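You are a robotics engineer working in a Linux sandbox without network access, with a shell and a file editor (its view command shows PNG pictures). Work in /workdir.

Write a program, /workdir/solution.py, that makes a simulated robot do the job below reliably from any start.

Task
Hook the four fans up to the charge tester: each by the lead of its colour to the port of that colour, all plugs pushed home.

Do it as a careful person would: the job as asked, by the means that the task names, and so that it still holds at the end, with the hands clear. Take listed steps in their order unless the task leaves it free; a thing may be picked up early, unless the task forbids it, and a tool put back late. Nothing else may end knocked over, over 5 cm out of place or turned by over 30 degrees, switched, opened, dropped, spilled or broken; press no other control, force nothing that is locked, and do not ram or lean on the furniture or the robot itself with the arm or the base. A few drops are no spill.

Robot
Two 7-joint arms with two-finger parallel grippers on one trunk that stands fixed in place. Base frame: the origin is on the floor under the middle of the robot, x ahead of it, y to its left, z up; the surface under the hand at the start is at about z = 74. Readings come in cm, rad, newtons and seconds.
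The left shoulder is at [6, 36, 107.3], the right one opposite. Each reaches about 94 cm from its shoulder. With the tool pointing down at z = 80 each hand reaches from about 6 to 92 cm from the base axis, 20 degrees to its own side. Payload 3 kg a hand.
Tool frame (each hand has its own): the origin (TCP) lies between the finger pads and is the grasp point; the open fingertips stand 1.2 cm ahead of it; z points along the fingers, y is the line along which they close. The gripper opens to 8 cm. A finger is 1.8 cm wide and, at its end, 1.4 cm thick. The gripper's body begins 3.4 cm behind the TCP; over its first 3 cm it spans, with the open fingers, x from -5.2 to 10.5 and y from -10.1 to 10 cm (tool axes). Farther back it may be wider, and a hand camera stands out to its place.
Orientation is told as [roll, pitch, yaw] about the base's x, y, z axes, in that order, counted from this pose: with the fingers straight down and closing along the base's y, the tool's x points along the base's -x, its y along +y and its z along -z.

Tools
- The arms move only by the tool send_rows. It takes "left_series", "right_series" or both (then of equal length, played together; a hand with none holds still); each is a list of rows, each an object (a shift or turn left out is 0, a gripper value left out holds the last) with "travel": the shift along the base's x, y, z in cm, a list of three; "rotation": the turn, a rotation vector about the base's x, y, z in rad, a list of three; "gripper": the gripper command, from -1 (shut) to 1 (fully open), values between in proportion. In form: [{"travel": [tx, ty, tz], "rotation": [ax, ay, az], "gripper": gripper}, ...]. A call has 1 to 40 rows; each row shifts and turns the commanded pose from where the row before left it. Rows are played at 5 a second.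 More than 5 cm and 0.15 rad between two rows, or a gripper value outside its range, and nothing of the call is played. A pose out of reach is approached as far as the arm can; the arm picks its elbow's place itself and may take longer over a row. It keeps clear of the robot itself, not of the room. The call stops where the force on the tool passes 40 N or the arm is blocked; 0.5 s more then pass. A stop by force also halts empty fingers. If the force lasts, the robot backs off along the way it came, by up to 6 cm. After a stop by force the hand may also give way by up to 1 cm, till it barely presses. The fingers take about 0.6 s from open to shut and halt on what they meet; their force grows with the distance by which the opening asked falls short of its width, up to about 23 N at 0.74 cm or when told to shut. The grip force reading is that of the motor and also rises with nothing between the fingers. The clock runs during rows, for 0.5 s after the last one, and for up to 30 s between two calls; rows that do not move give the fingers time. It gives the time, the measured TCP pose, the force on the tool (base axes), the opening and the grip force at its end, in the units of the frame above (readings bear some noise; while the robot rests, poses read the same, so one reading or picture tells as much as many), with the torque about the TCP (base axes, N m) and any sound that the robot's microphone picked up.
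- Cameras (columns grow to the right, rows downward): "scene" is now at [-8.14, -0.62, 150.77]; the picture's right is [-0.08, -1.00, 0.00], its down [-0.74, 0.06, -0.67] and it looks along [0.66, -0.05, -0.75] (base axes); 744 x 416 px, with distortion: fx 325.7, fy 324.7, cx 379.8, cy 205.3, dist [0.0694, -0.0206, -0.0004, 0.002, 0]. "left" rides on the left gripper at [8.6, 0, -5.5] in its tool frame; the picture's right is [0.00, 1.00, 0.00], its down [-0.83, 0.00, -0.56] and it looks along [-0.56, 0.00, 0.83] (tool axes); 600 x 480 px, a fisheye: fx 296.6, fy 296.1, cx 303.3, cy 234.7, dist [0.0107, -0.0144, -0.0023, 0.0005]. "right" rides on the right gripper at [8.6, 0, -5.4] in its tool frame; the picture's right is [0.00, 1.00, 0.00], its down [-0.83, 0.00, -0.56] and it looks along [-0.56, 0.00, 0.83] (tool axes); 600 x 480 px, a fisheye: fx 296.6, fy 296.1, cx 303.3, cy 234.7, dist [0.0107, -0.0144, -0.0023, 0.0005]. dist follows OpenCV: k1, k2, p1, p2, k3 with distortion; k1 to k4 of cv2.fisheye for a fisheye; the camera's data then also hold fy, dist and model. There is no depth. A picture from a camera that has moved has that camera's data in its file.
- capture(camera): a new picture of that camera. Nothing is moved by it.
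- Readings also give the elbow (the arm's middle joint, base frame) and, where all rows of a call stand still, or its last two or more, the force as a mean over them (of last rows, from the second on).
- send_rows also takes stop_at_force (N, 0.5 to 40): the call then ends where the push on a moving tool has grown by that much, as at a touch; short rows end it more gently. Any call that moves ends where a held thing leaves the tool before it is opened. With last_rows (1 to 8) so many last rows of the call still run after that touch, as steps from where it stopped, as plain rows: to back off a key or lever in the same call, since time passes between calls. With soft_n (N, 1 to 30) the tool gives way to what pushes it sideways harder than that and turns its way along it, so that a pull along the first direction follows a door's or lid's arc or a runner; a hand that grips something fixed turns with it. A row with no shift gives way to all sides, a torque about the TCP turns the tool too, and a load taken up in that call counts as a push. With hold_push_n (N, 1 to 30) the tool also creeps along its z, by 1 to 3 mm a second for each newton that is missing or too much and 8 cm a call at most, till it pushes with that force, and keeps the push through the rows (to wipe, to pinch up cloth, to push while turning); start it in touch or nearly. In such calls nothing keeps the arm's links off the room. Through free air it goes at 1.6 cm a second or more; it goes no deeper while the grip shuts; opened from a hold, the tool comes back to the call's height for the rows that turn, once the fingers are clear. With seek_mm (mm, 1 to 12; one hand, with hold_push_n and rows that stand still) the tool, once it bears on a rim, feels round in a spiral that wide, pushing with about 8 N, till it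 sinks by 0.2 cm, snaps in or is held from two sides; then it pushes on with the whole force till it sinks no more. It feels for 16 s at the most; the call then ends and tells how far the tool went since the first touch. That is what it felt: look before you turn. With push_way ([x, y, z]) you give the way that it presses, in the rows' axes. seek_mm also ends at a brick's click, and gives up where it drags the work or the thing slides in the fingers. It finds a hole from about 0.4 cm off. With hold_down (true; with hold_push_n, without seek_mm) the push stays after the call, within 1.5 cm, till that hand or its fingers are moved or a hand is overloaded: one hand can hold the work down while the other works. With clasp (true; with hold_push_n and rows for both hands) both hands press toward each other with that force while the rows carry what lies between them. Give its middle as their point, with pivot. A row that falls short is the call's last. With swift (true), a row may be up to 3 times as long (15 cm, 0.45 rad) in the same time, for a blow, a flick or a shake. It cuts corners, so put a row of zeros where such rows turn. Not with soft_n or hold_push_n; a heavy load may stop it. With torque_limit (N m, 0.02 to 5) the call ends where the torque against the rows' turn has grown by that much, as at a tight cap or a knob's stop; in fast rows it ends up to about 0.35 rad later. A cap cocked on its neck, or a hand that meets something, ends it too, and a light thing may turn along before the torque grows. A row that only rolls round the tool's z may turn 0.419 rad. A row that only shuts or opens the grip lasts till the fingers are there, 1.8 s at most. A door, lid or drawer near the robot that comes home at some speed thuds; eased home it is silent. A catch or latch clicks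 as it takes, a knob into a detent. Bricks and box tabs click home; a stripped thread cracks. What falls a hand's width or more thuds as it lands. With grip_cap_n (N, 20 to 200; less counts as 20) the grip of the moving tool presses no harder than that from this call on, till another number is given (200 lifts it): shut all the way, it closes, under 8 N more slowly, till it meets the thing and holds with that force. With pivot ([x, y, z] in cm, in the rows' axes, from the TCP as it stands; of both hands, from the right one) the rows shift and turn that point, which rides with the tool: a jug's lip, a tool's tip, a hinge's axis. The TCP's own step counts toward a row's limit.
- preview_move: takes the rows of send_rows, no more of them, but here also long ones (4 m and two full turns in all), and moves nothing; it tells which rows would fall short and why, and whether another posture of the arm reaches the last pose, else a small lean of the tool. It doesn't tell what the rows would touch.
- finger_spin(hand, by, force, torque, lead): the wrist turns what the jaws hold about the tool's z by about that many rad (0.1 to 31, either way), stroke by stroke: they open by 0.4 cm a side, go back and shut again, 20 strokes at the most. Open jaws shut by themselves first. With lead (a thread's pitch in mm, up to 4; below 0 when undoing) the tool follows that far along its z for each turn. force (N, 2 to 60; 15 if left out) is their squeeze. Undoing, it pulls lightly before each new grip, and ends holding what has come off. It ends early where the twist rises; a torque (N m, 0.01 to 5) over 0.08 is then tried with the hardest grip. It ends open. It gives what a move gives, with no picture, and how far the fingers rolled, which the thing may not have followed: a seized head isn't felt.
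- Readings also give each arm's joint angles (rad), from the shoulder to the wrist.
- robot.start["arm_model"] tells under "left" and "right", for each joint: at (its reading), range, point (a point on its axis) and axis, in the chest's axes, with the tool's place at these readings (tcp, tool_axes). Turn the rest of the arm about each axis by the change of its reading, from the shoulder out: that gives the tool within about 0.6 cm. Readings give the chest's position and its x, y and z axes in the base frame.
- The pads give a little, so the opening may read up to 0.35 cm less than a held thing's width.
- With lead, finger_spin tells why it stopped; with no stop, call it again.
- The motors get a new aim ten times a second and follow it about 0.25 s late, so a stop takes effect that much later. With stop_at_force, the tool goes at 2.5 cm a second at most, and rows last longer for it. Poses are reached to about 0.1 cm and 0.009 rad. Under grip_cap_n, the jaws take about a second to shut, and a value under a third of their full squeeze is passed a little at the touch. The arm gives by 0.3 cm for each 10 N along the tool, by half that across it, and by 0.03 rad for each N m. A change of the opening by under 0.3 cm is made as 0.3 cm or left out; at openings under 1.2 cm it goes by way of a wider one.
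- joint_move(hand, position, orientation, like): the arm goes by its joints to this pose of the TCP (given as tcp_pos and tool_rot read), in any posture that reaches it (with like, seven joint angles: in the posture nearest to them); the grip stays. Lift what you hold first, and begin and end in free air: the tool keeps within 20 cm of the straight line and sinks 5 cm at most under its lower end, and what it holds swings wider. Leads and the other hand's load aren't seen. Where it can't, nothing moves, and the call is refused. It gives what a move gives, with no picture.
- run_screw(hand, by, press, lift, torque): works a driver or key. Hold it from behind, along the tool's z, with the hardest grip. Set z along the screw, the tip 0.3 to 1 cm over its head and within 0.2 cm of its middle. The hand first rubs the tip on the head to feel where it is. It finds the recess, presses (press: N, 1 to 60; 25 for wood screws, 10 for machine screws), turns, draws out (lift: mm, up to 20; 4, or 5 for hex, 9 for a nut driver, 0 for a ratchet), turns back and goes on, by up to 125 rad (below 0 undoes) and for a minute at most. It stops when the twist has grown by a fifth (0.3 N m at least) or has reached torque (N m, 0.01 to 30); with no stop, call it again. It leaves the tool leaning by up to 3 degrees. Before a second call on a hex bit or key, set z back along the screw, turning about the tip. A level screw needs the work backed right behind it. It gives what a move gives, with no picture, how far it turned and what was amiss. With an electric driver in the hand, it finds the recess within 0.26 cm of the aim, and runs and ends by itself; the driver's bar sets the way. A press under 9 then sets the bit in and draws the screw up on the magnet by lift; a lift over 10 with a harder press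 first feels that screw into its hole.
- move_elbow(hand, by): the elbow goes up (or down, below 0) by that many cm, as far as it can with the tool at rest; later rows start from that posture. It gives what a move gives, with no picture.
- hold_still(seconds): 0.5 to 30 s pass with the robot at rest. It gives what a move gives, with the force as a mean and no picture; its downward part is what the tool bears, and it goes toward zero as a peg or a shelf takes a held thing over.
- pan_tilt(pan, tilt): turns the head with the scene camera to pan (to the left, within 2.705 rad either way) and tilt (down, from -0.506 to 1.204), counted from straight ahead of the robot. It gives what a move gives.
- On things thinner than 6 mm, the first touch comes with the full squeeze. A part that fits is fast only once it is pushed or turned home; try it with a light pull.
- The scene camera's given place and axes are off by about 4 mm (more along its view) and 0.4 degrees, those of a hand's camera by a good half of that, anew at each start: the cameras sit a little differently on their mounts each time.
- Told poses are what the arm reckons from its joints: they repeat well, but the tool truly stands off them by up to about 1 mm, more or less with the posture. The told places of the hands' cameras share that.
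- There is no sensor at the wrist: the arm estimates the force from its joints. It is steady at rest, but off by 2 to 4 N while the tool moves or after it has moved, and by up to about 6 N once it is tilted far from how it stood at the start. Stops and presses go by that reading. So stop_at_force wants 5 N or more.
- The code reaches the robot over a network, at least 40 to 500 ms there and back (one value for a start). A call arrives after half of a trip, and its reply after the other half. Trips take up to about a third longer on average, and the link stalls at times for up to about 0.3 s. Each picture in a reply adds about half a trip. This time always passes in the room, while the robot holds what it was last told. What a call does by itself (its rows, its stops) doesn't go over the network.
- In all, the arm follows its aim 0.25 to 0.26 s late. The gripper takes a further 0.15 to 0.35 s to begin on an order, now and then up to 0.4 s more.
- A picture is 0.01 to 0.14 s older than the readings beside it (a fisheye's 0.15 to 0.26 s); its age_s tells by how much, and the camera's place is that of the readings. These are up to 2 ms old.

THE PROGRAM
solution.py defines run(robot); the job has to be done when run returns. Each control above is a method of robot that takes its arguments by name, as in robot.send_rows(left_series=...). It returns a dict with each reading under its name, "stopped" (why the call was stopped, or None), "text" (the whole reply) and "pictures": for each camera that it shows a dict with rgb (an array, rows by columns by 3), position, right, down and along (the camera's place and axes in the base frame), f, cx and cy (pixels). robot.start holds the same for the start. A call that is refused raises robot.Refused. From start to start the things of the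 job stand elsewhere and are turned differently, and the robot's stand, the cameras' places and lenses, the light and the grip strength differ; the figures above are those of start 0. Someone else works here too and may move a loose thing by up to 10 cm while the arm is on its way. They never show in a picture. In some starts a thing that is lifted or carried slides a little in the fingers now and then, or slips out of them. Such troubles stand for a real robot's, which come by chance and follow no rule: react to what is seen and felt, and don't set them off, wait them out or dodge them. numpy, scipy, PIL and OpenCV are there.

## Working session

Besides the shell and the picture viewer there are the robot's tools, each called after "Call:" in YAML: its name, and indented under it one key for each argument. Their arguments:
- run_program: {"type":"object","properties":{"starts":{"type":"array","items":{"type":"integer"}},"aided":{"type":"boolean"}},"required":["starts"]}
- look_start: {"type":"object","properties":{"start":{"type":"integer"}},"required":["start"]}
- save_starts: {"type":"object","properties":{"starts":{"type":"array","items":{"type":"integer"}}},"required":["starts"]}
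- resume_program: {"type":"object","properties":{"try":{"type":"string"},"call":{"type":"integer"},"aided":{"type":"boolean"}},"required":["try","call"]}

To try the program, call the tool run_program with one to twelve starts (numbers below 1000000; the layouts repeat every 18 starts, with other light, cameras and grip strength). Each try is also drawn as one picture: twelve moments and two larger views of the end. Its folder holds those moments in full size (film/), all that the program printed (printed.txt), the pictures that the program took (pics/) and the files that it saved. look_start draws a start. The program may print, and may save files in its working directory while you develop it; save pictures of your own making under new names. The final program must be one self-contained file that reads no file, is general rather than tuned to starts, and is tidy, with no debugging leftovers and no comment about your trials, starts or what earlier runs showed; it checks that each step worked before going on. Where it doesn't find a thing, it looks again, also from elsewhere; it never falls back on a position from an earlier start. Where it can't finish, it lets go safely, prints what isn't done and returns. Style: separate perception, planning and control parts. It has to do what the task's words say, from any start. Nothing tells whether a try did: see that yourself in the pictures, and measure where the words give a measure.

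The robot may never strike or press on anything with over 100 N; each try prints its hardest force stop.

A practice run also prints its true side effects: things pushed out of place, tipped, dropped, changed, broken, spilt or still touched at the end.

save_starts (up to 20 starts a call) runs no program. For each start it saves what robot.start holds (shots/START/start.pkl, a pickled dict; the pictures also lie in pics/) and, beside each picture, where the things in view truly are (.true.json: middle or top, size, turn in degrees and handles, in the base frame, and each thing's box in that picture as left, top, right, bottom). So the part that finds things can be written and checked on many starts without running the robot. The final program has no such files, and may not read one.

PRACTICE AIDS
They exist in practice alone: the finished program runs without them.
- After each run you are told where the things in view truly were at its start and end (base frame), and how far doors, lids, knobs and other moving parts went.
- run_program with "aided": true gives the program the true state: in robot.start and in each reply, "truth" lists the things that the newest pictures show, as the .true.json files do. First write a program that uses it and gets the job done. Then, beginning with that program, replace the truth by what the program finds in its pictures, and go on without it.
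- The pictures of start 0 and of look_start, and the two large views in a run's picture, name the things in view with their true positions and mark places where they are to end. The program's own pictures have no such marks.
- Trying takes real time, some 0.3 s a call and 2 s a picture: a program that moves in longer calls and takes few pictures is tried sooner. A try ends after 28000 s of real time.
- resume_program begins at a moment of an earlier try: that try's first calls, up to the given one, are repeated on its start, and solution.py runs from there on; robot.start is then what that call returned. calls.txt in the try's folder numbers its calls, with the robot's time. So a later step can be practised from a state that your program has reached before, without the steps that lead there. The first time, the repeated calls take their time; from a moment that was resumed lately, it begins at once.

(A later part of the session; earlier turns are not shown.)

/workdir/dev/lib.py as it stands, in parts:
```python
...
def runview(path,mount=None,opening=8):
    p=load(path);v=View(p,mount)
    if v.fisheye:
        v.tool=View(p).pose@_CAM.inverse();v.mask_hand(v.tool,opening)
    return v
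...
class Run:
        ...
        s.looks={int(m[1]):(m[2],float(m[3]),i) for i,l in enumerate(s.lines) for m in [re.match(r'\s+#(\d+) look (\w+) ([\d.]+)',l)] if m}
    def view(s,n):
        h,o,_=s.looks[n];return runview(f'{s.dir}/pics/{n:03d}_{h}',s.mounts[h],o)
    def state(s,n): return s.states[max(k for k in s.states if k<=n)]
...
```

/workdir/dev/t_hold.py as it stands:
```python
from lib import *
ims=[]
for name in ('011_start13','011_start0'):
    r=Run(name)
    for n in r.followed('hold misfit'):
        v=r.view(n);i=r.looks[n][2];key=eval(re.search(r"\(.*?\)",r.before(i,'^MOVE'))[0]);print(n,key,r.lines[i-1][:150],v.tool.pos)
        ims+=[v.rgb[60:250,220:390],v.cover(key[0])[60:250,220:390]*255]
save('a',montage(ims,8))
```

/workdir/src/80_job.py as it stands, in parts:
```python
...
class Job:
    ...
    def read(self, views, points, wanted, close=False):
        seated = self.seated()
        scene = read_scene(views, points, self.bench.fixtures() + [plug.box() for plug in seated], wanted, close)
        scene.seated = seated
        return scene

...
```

View /workdir/pics/a.png

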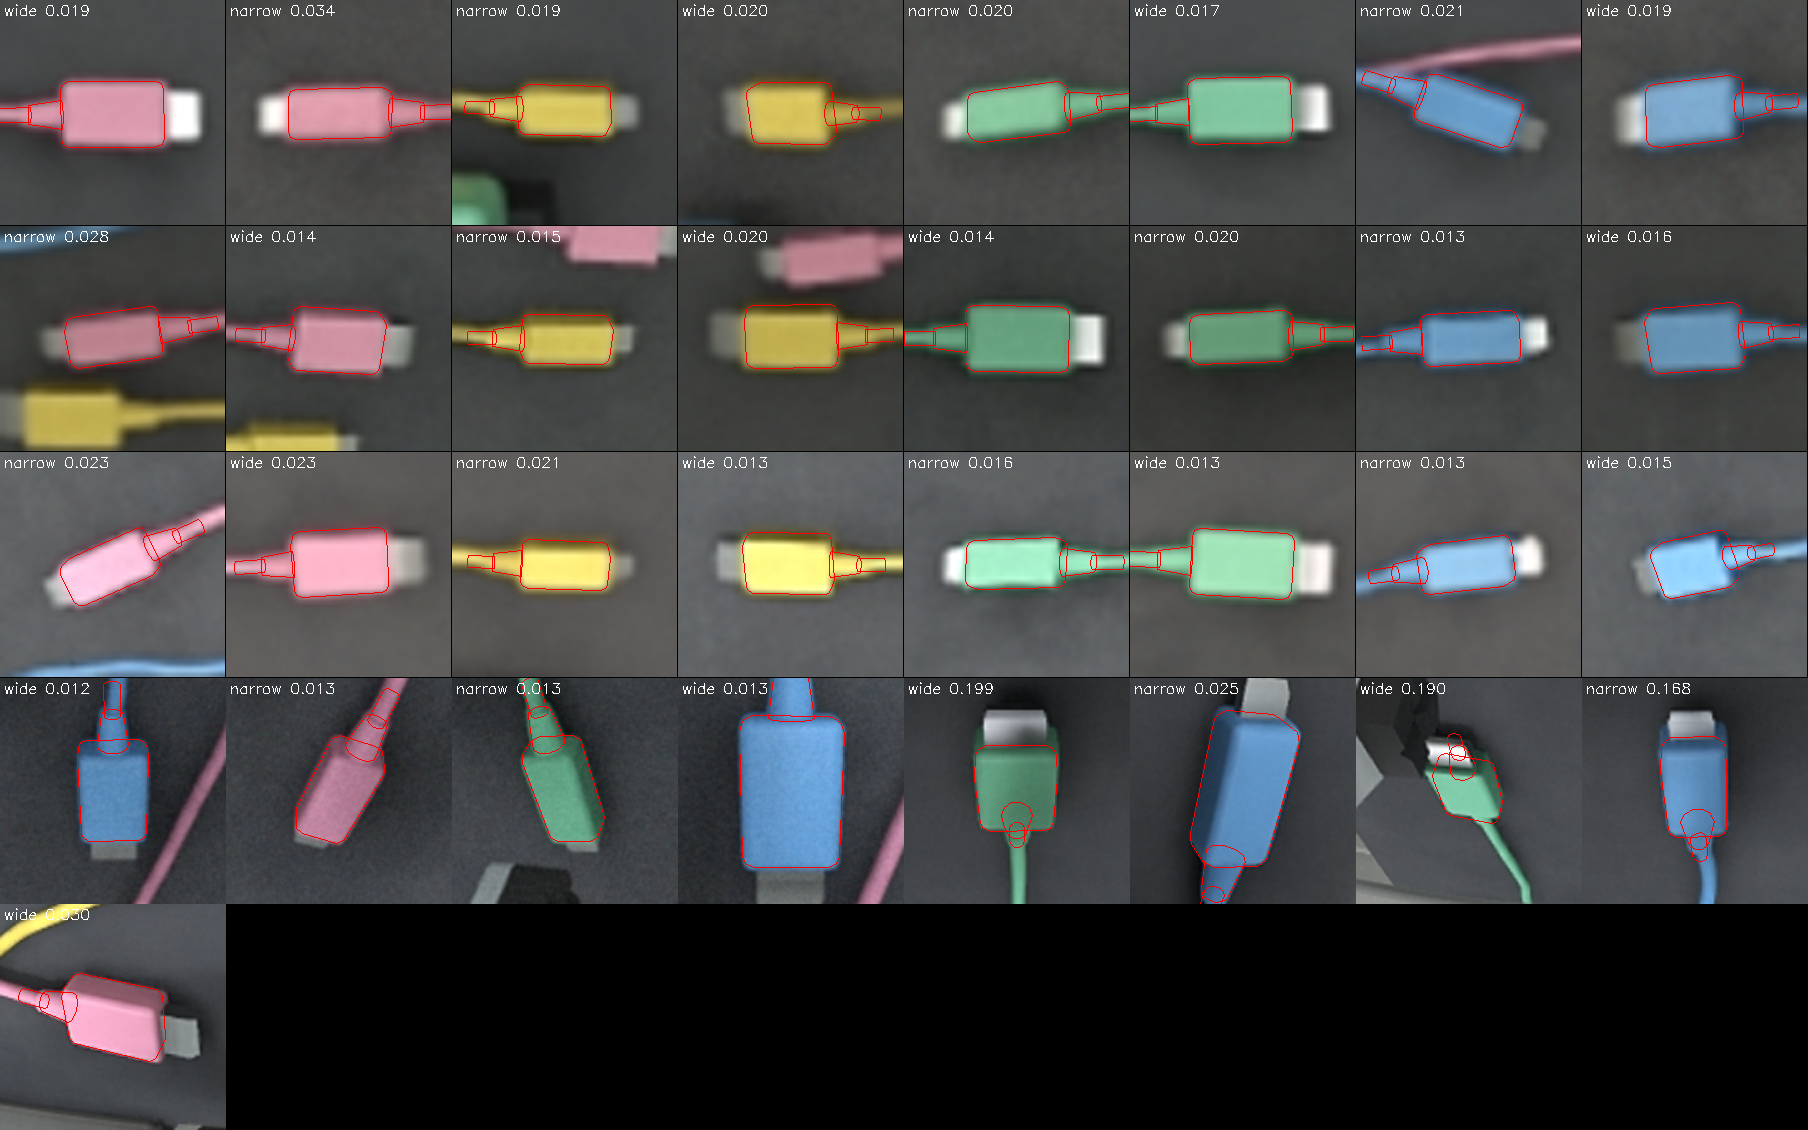

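```bash
cd /workdir/dev; python3 - <<'E'
s=open('lib.py').read()
s=s.replace("""    def view(s,n):
        h,o,_=s.looks[n];return runview(f'{s.dir}/pics/{n:03d}_{h}',s.mounts[h],o)""","""        caps=[int(m[1]) for l in s.lines for m in [re.match(r'\\s+#(\\d+) (look|scene)',l)] if m]
        fs=sorted((f for f in glob.glob(s.dir+'/pics/*.png')),key=lambda f:int(os.path.basename(f).split('_')[0]))
        s.files=dict(zip(caps,fs[-len(caps):])); assert len(fs)>=len(caps)
    def view(s,n):
        h,o,_=s.looks[n];assert h in s.files[n];return runview(s.files[n],s.mounts[h],o)""")
open('lib.py','w').write(s)
E
python3 t_hold.py
```

```text
52 ('green', 'wide')      #51 scene [('wide green plug', [56.9, -4.2, 78.5], -90.0, 98)] [56.596 -4.149 79.352]
73 ('green', 'wide')      #72 scene [('wide green plug', [56.9, -4.2, 78.4], -90.0, 87)] [56.603 -4.151 79.279]
94 ('green', 'wide')      #93 scene [('wide green plug', [56.8, -4.1, 78.7], -90.0, 89)] [56.605 -4.145 79.372]
157 ('yellow', 'wide')      #156 scene [('wide green plug', [46.8, -11.5, 74.9], -134.0, 74), ('wide yellow plug', [56.9, -19.8, 78.5], -90.0, 93)] [ 56.622 -19.708  79.415]
178 ('yellow', 'wide')      #177 scene [('wide green plug', [46.8, -11.5, 74.9], -134.0, 74), ('wide yellow plug', [56.9, -19.8, 78.7], -90.0, 79)] [ 56.576 -19.812  79.404]
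199 ('yellow', 'wide')      #198 scene [('wide green plug', [46.8, -11.5, 74.9], -134.0, 74), ('wide yellow plug', [56.7, -19.9, 78.7], -89.0, 79)] [ 56.567 -19.867  79.332]
236 ('blue', 'wide')      #235 scene [('wide green plug', [48.2, -14.0, 74.8], -157.0, 76), ('wide yellow plug', [36.3, -10.0, 74.8], -34.0, 75), ('wide blue plug', [56.8, [56.548 -9.301 79.362]
39 ('blue', 'wide')      #38 scene [('wide blue plug', [61.9, -4.5, 78.6], -90.0, 88)] [61.478 -4.384 79.856]
```

View /workdir/pics/a.png

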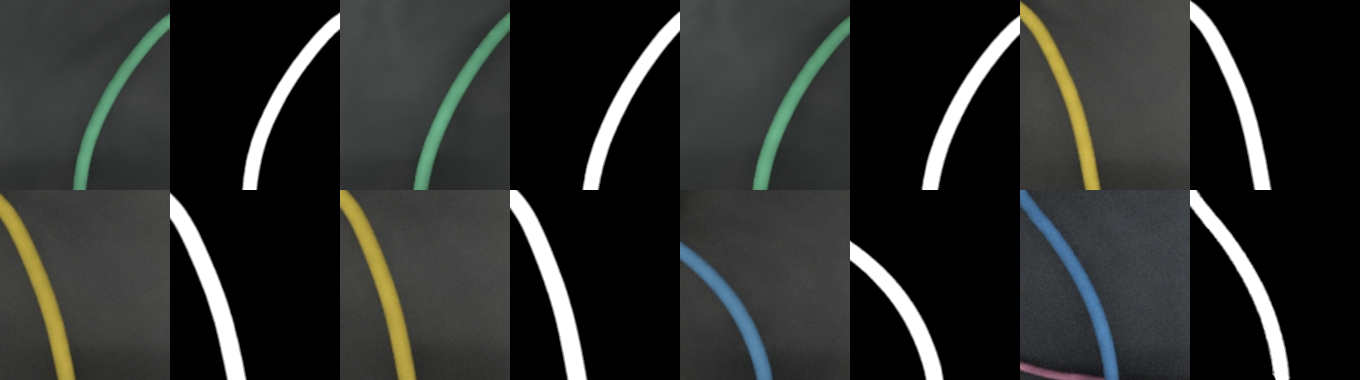

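```bash
cd /workdir/dev; sed -i 's/\[60:250,220:390\]/[230:420,220:390].repeat(2,0).repeat(2,1)/g; s/montage(ims,8)/montage(ims,4)/' t_hold.py; python3 t_hold.py >/dev/null
```

```text
(no output)
```

View /workdir/pics/a.png

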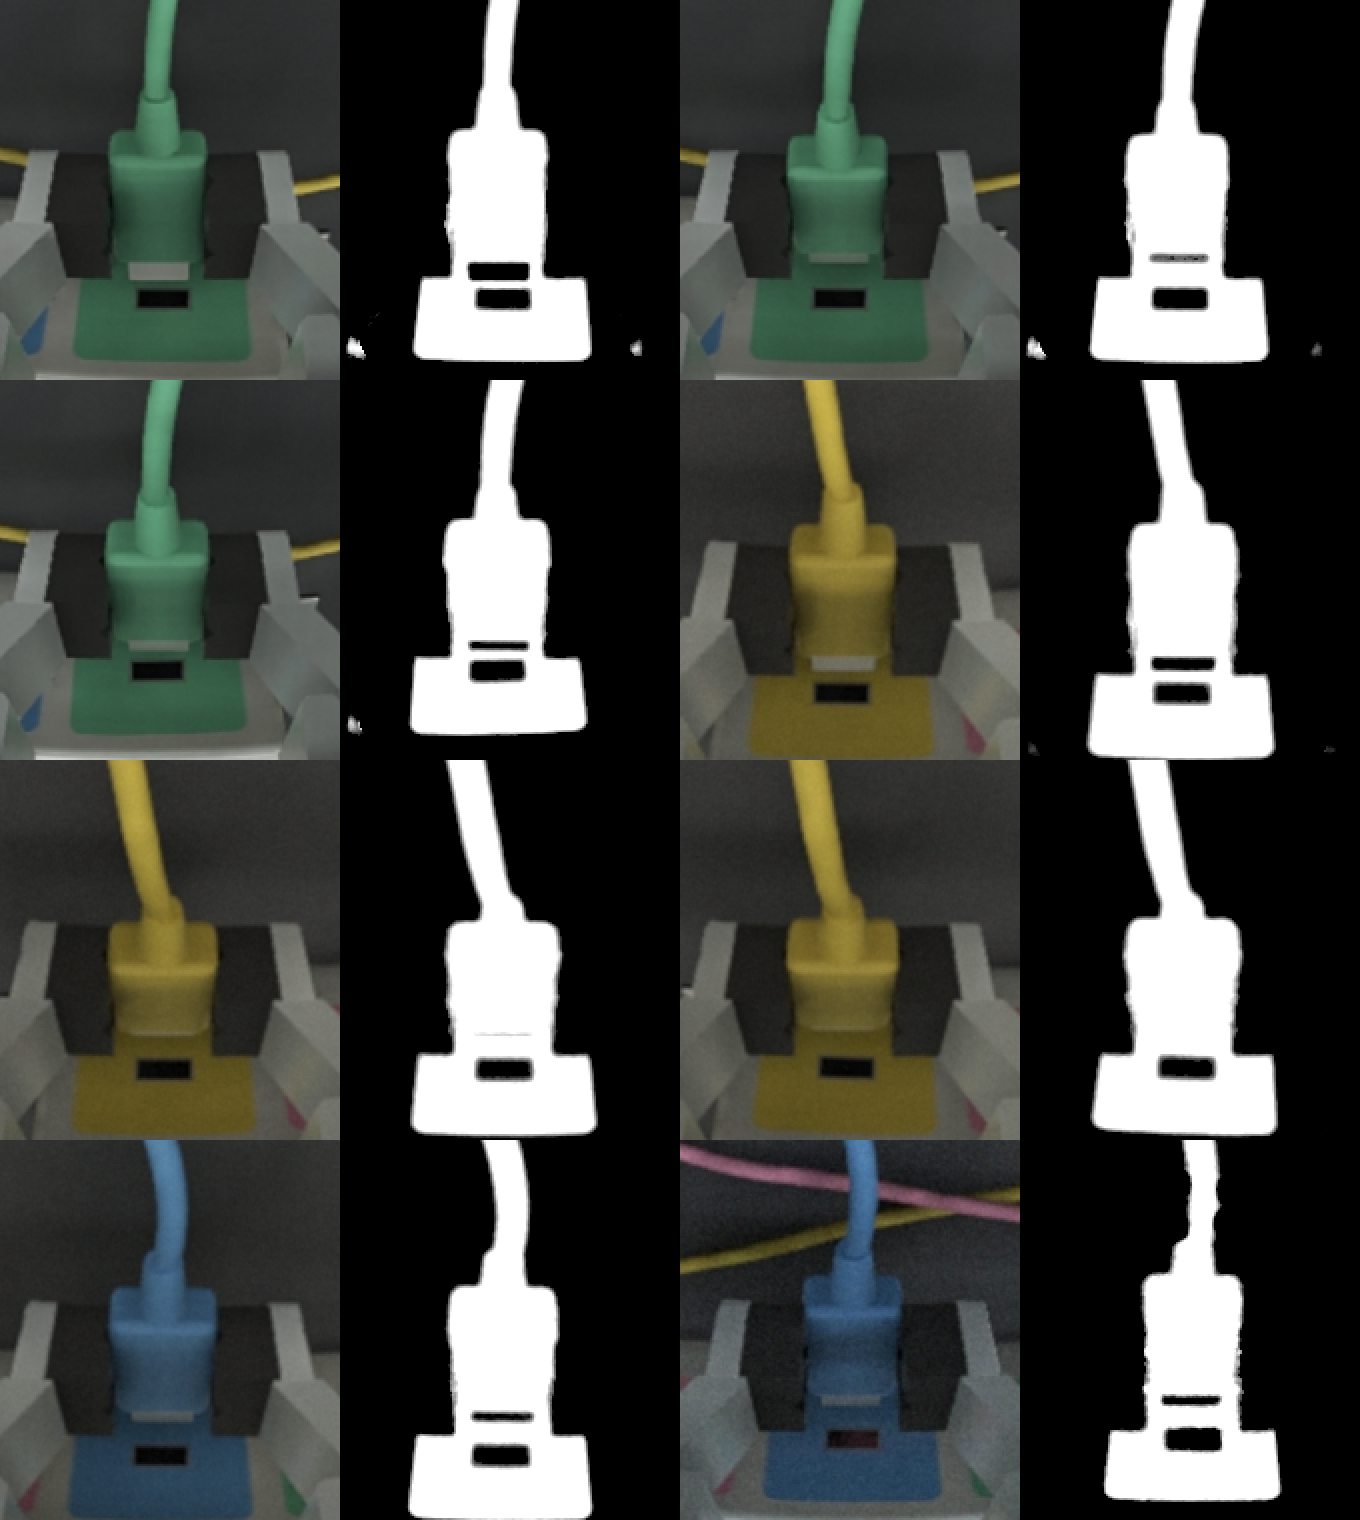

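```bash
cd /workdir; grep -E "close " runs/011_start13/log.txt | head -16 | cut -c1-200; awk '/#102 /,/#122 /' runs/011_start13/log.txt | grep -vE "seen|STATE|options" | cut -c1-260
```

```text
   close ('pink', 'wide') [44.9 24.4 74.5] 92 rise 3  0.012 true-est [ 0.02 -0.05 -0.03] dyaw -1 tilt 90 z [74.0, 75.0]
   close ('green', 'wide') [36.6 21.  74.5] 92 rise 2  0.011 true-est [-0.02 -0.04 -0.02] dyaw 0 tilt 90 z [74.0, 75.0]
   close ('green', 'wide') [48.9 -5.5 74.5] -17 rise 1  0.009 true-est [-0.04 -0.01  0.18] dyaw -0 tilt 82 z [73.9, 75.5]
   close ('green', 'wide') [49.3 -5.  74.5] -14 rise -0  0.011 true-est [-0.11 -0.04  0.29] dyaw 0 tilt 78 z [73.8, 75.8]
   close ('green', 'wide') [49.2 -5.4 74.5] -16 rise 1  0.047 true-est [-0.31 -0.02  0.48] dyaw -1 tilt 81 z [73.9, 76.2]
   close ('green', 'wide') [48.7 -5.2 74.6] -16 rise -3  0.048 true-est [ 0.22 -0.07  0.42] dyaw -5 tilt 80 z [73.8, 76.2]
   close ('yellow', 'wide') [ 59.6 -40.4  74.5] -91 rise -1  0.014 true-est [-0.06 -0.03 -0.04] dyaw -1 tilt 90 z [74.0, 75.0]
   close ('yellow', 'wide') [ 48.5 -41.3  74.5] -119 rise 3  0.013 true-est [-0.13  0.07 -0.03] dyaw -0 tilt 90 z [74.0, 75.0]
   close ('yellow', 'wide') [ 49.2 -19.   74.5] 17 rise 1  0.014 true-est [-0.12  0.01  0.17] dyaw -1 tilt 81 z [73.9, 75.6]
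   close ('yellow', 'wide') [ 49.6 -19.   74.5] 17 rise -0  0.013 true-est [-0.24 -0.01  0.28] dyaw -1 tilt 77 z [73.8, 75.8]
   close ('yellow', 'wide') [ 49.6 -19.1  74.5] 17 rise -4  0.017 true-est [-0.29  0.04  0.27] dyaw -1 tilt 75 z [73.8, 75.9]
   close ('blue', 'wide') [ 42.8 -35.2  74.5] -90 rise 2  0.010 true-est [-0.01  0.04 -0.02] dyaw -0 tilt 90 z [74.0, 75.0]
   close ('yellow', 'wide') [36.3 -9.8 74.5] 57 rise -2  0.014 true-est [-0.23 -0.08  0.29] dyaw -1 tilt 75 z [73.8, 75.9]
   close ('yellow', 'wide') [36.4 -5.8 74.5] 64 rise -3  0.015 true-est [-0.25 -0.03  0.3 ] dyaw -0 tilt 75 z [73.8, 75.9]
   close ('yellow', 'wide') [36.1 -2.4 74.6] 68 rise -3  0.022 true-est [ 0.17 -0.04  0.26] dyaw 0 tilt 75 z [73.8, 75.9]
   close ('yellow', 'wide') [36.4  2.3 74.5] 71 rise -0  0.010 true-est [-0.18  0.05  0.29] dyaw -0 tilt 75 z [73.8, 75.9]
     #102 240.4 r [48.72, -5.52, 83.98] [0.005, 0.005, -0.148] F [0.3, 0.6, 0.1] 3.01 0.0
     #103 look right 3.01
   close ('green', 'wide') [49.2 -5.4 74.5] -16 rise 1  0.047 true-est [-0.31 -0.02  0.48] dyaw -1 tilt 81 z [73.9, 76.2]
MOVE ('green', 'wide') right ahead [48.87 -5.27 75.33 -0.27  0.    0.  ] cost 4.1  [ 36.19 -25.79  75.51  -1.06   0.01   0.01]
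     #104 244.1 r [48.81, -5.28, 77.35] [0.0, -0.002, -0.274] F [0.4, 0.1, -0.2] 3.01 0.0
     #105 246.4 r [48.92, -5.26, 75.34] [0.0, -0.004, -0.272] F [-0.5, 0.6, 0.7] 3.01 0.1
     #106 247.9 r [48.91, -5.25, 75.35] [0.0, -0.002, -0.272] F [-0.7, 0.5, 0.7] 1.82 34.0
The wide green plug needs another go: the fingers closed to 1.82 cm.
     #107 249.6 r [48.91, -5.25, 75.35] [0.0, -0.004, -0.272] F [-0.5, 0.6, 0.8] 3.01 0.1
     #108 251.8 r [48.85, -5.26, 86.03] [0.0, -0.002, -0.272] F [-0.8, -1.1, 1.1] 3.01 0.0
     #109 255.5 l [48.2, 11.89, 105.83] [0.002, 0.225, 0.002] F [-1.7, 0.4, -0.2] 7.97 0.0
     #109 255.5 r [48.34, -36.02, 105.87] [-0.004, 0.224, 0.002] F [1.3, 1.2, -0.2] 7.99 0.1
     #110 look left 7.97
     #111 look right 7.99
     #112 261.6 r [41.98, -50.02, 111.97] [0.002, 0.004, -0.005] F [-0.5, 0.5, 0.3] 7.99 0.1
     #113 268.8 l [48.7, -5.44, 84.0] [-0.006, -0.003, 2.941] F [-1.9, 1.5, 1.2] 3.04 0.0
     #114 look left 3.04
   close ('green', 'wide') [48.7 -5.2 74.6] -16 rise -3  0.048 true-est [ 0.22 -0.07  0.42] dyaw -5 tilt 80 z [73.8, 76.2]
MOVE ('green', 'wide') left reversed [48.35 -5.07 75.33 -3.42  0.    0.  ] cost 5.3  [ 36.2  -27.74  75.42  -4.22   0.05   0.01]
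     #115 272.1 l [48.41, -5.05, 77.26] [0.002, -0.004, 2.871] F [-1.6, 0.6, 0.0] 3.04 0.1
     #116 274.2 l [48.36, -5.06, 75.38] [-0.002, 0.006, 2.861] F [-3.0, -0.3, 0.0] 3.04 0.0
     #117 275.7 l [48.36, -5.06, 75.4] [-0.002, 0.006, 2.861] F [-3.1, -0.3, 0.0] 1.8 33.9
     #118 278.1 l [45.13, -10.84, 81.09] [0.005, 0.016, 2.662] F [-4.2, -0.2, -0.3] 1.78 33.6
     #119 scene [('wide green plug', [45.7, -11.2, 80.7], -122.0, 80)]
The wide green plug needs another go: the hand was held up on its way.
     #120 281.8 l [45.15, -10.63, 76.46] [0.007, 0.018, 2.662] F [-2.6, 1.1, -1.0] 1.8 34.3
     #121 283.4 l [45.16, -10.62, 76.46] [0.009, 0.012, 2.661] F [-2.0, -1.1, 0.9] 3.01 0.1
     #122 285.4 l [45.17, -10.76, 86.01] [0.009, 0.012, 2.661] F [-0.2, -0.3, -0.6] 3.01 0.2
```

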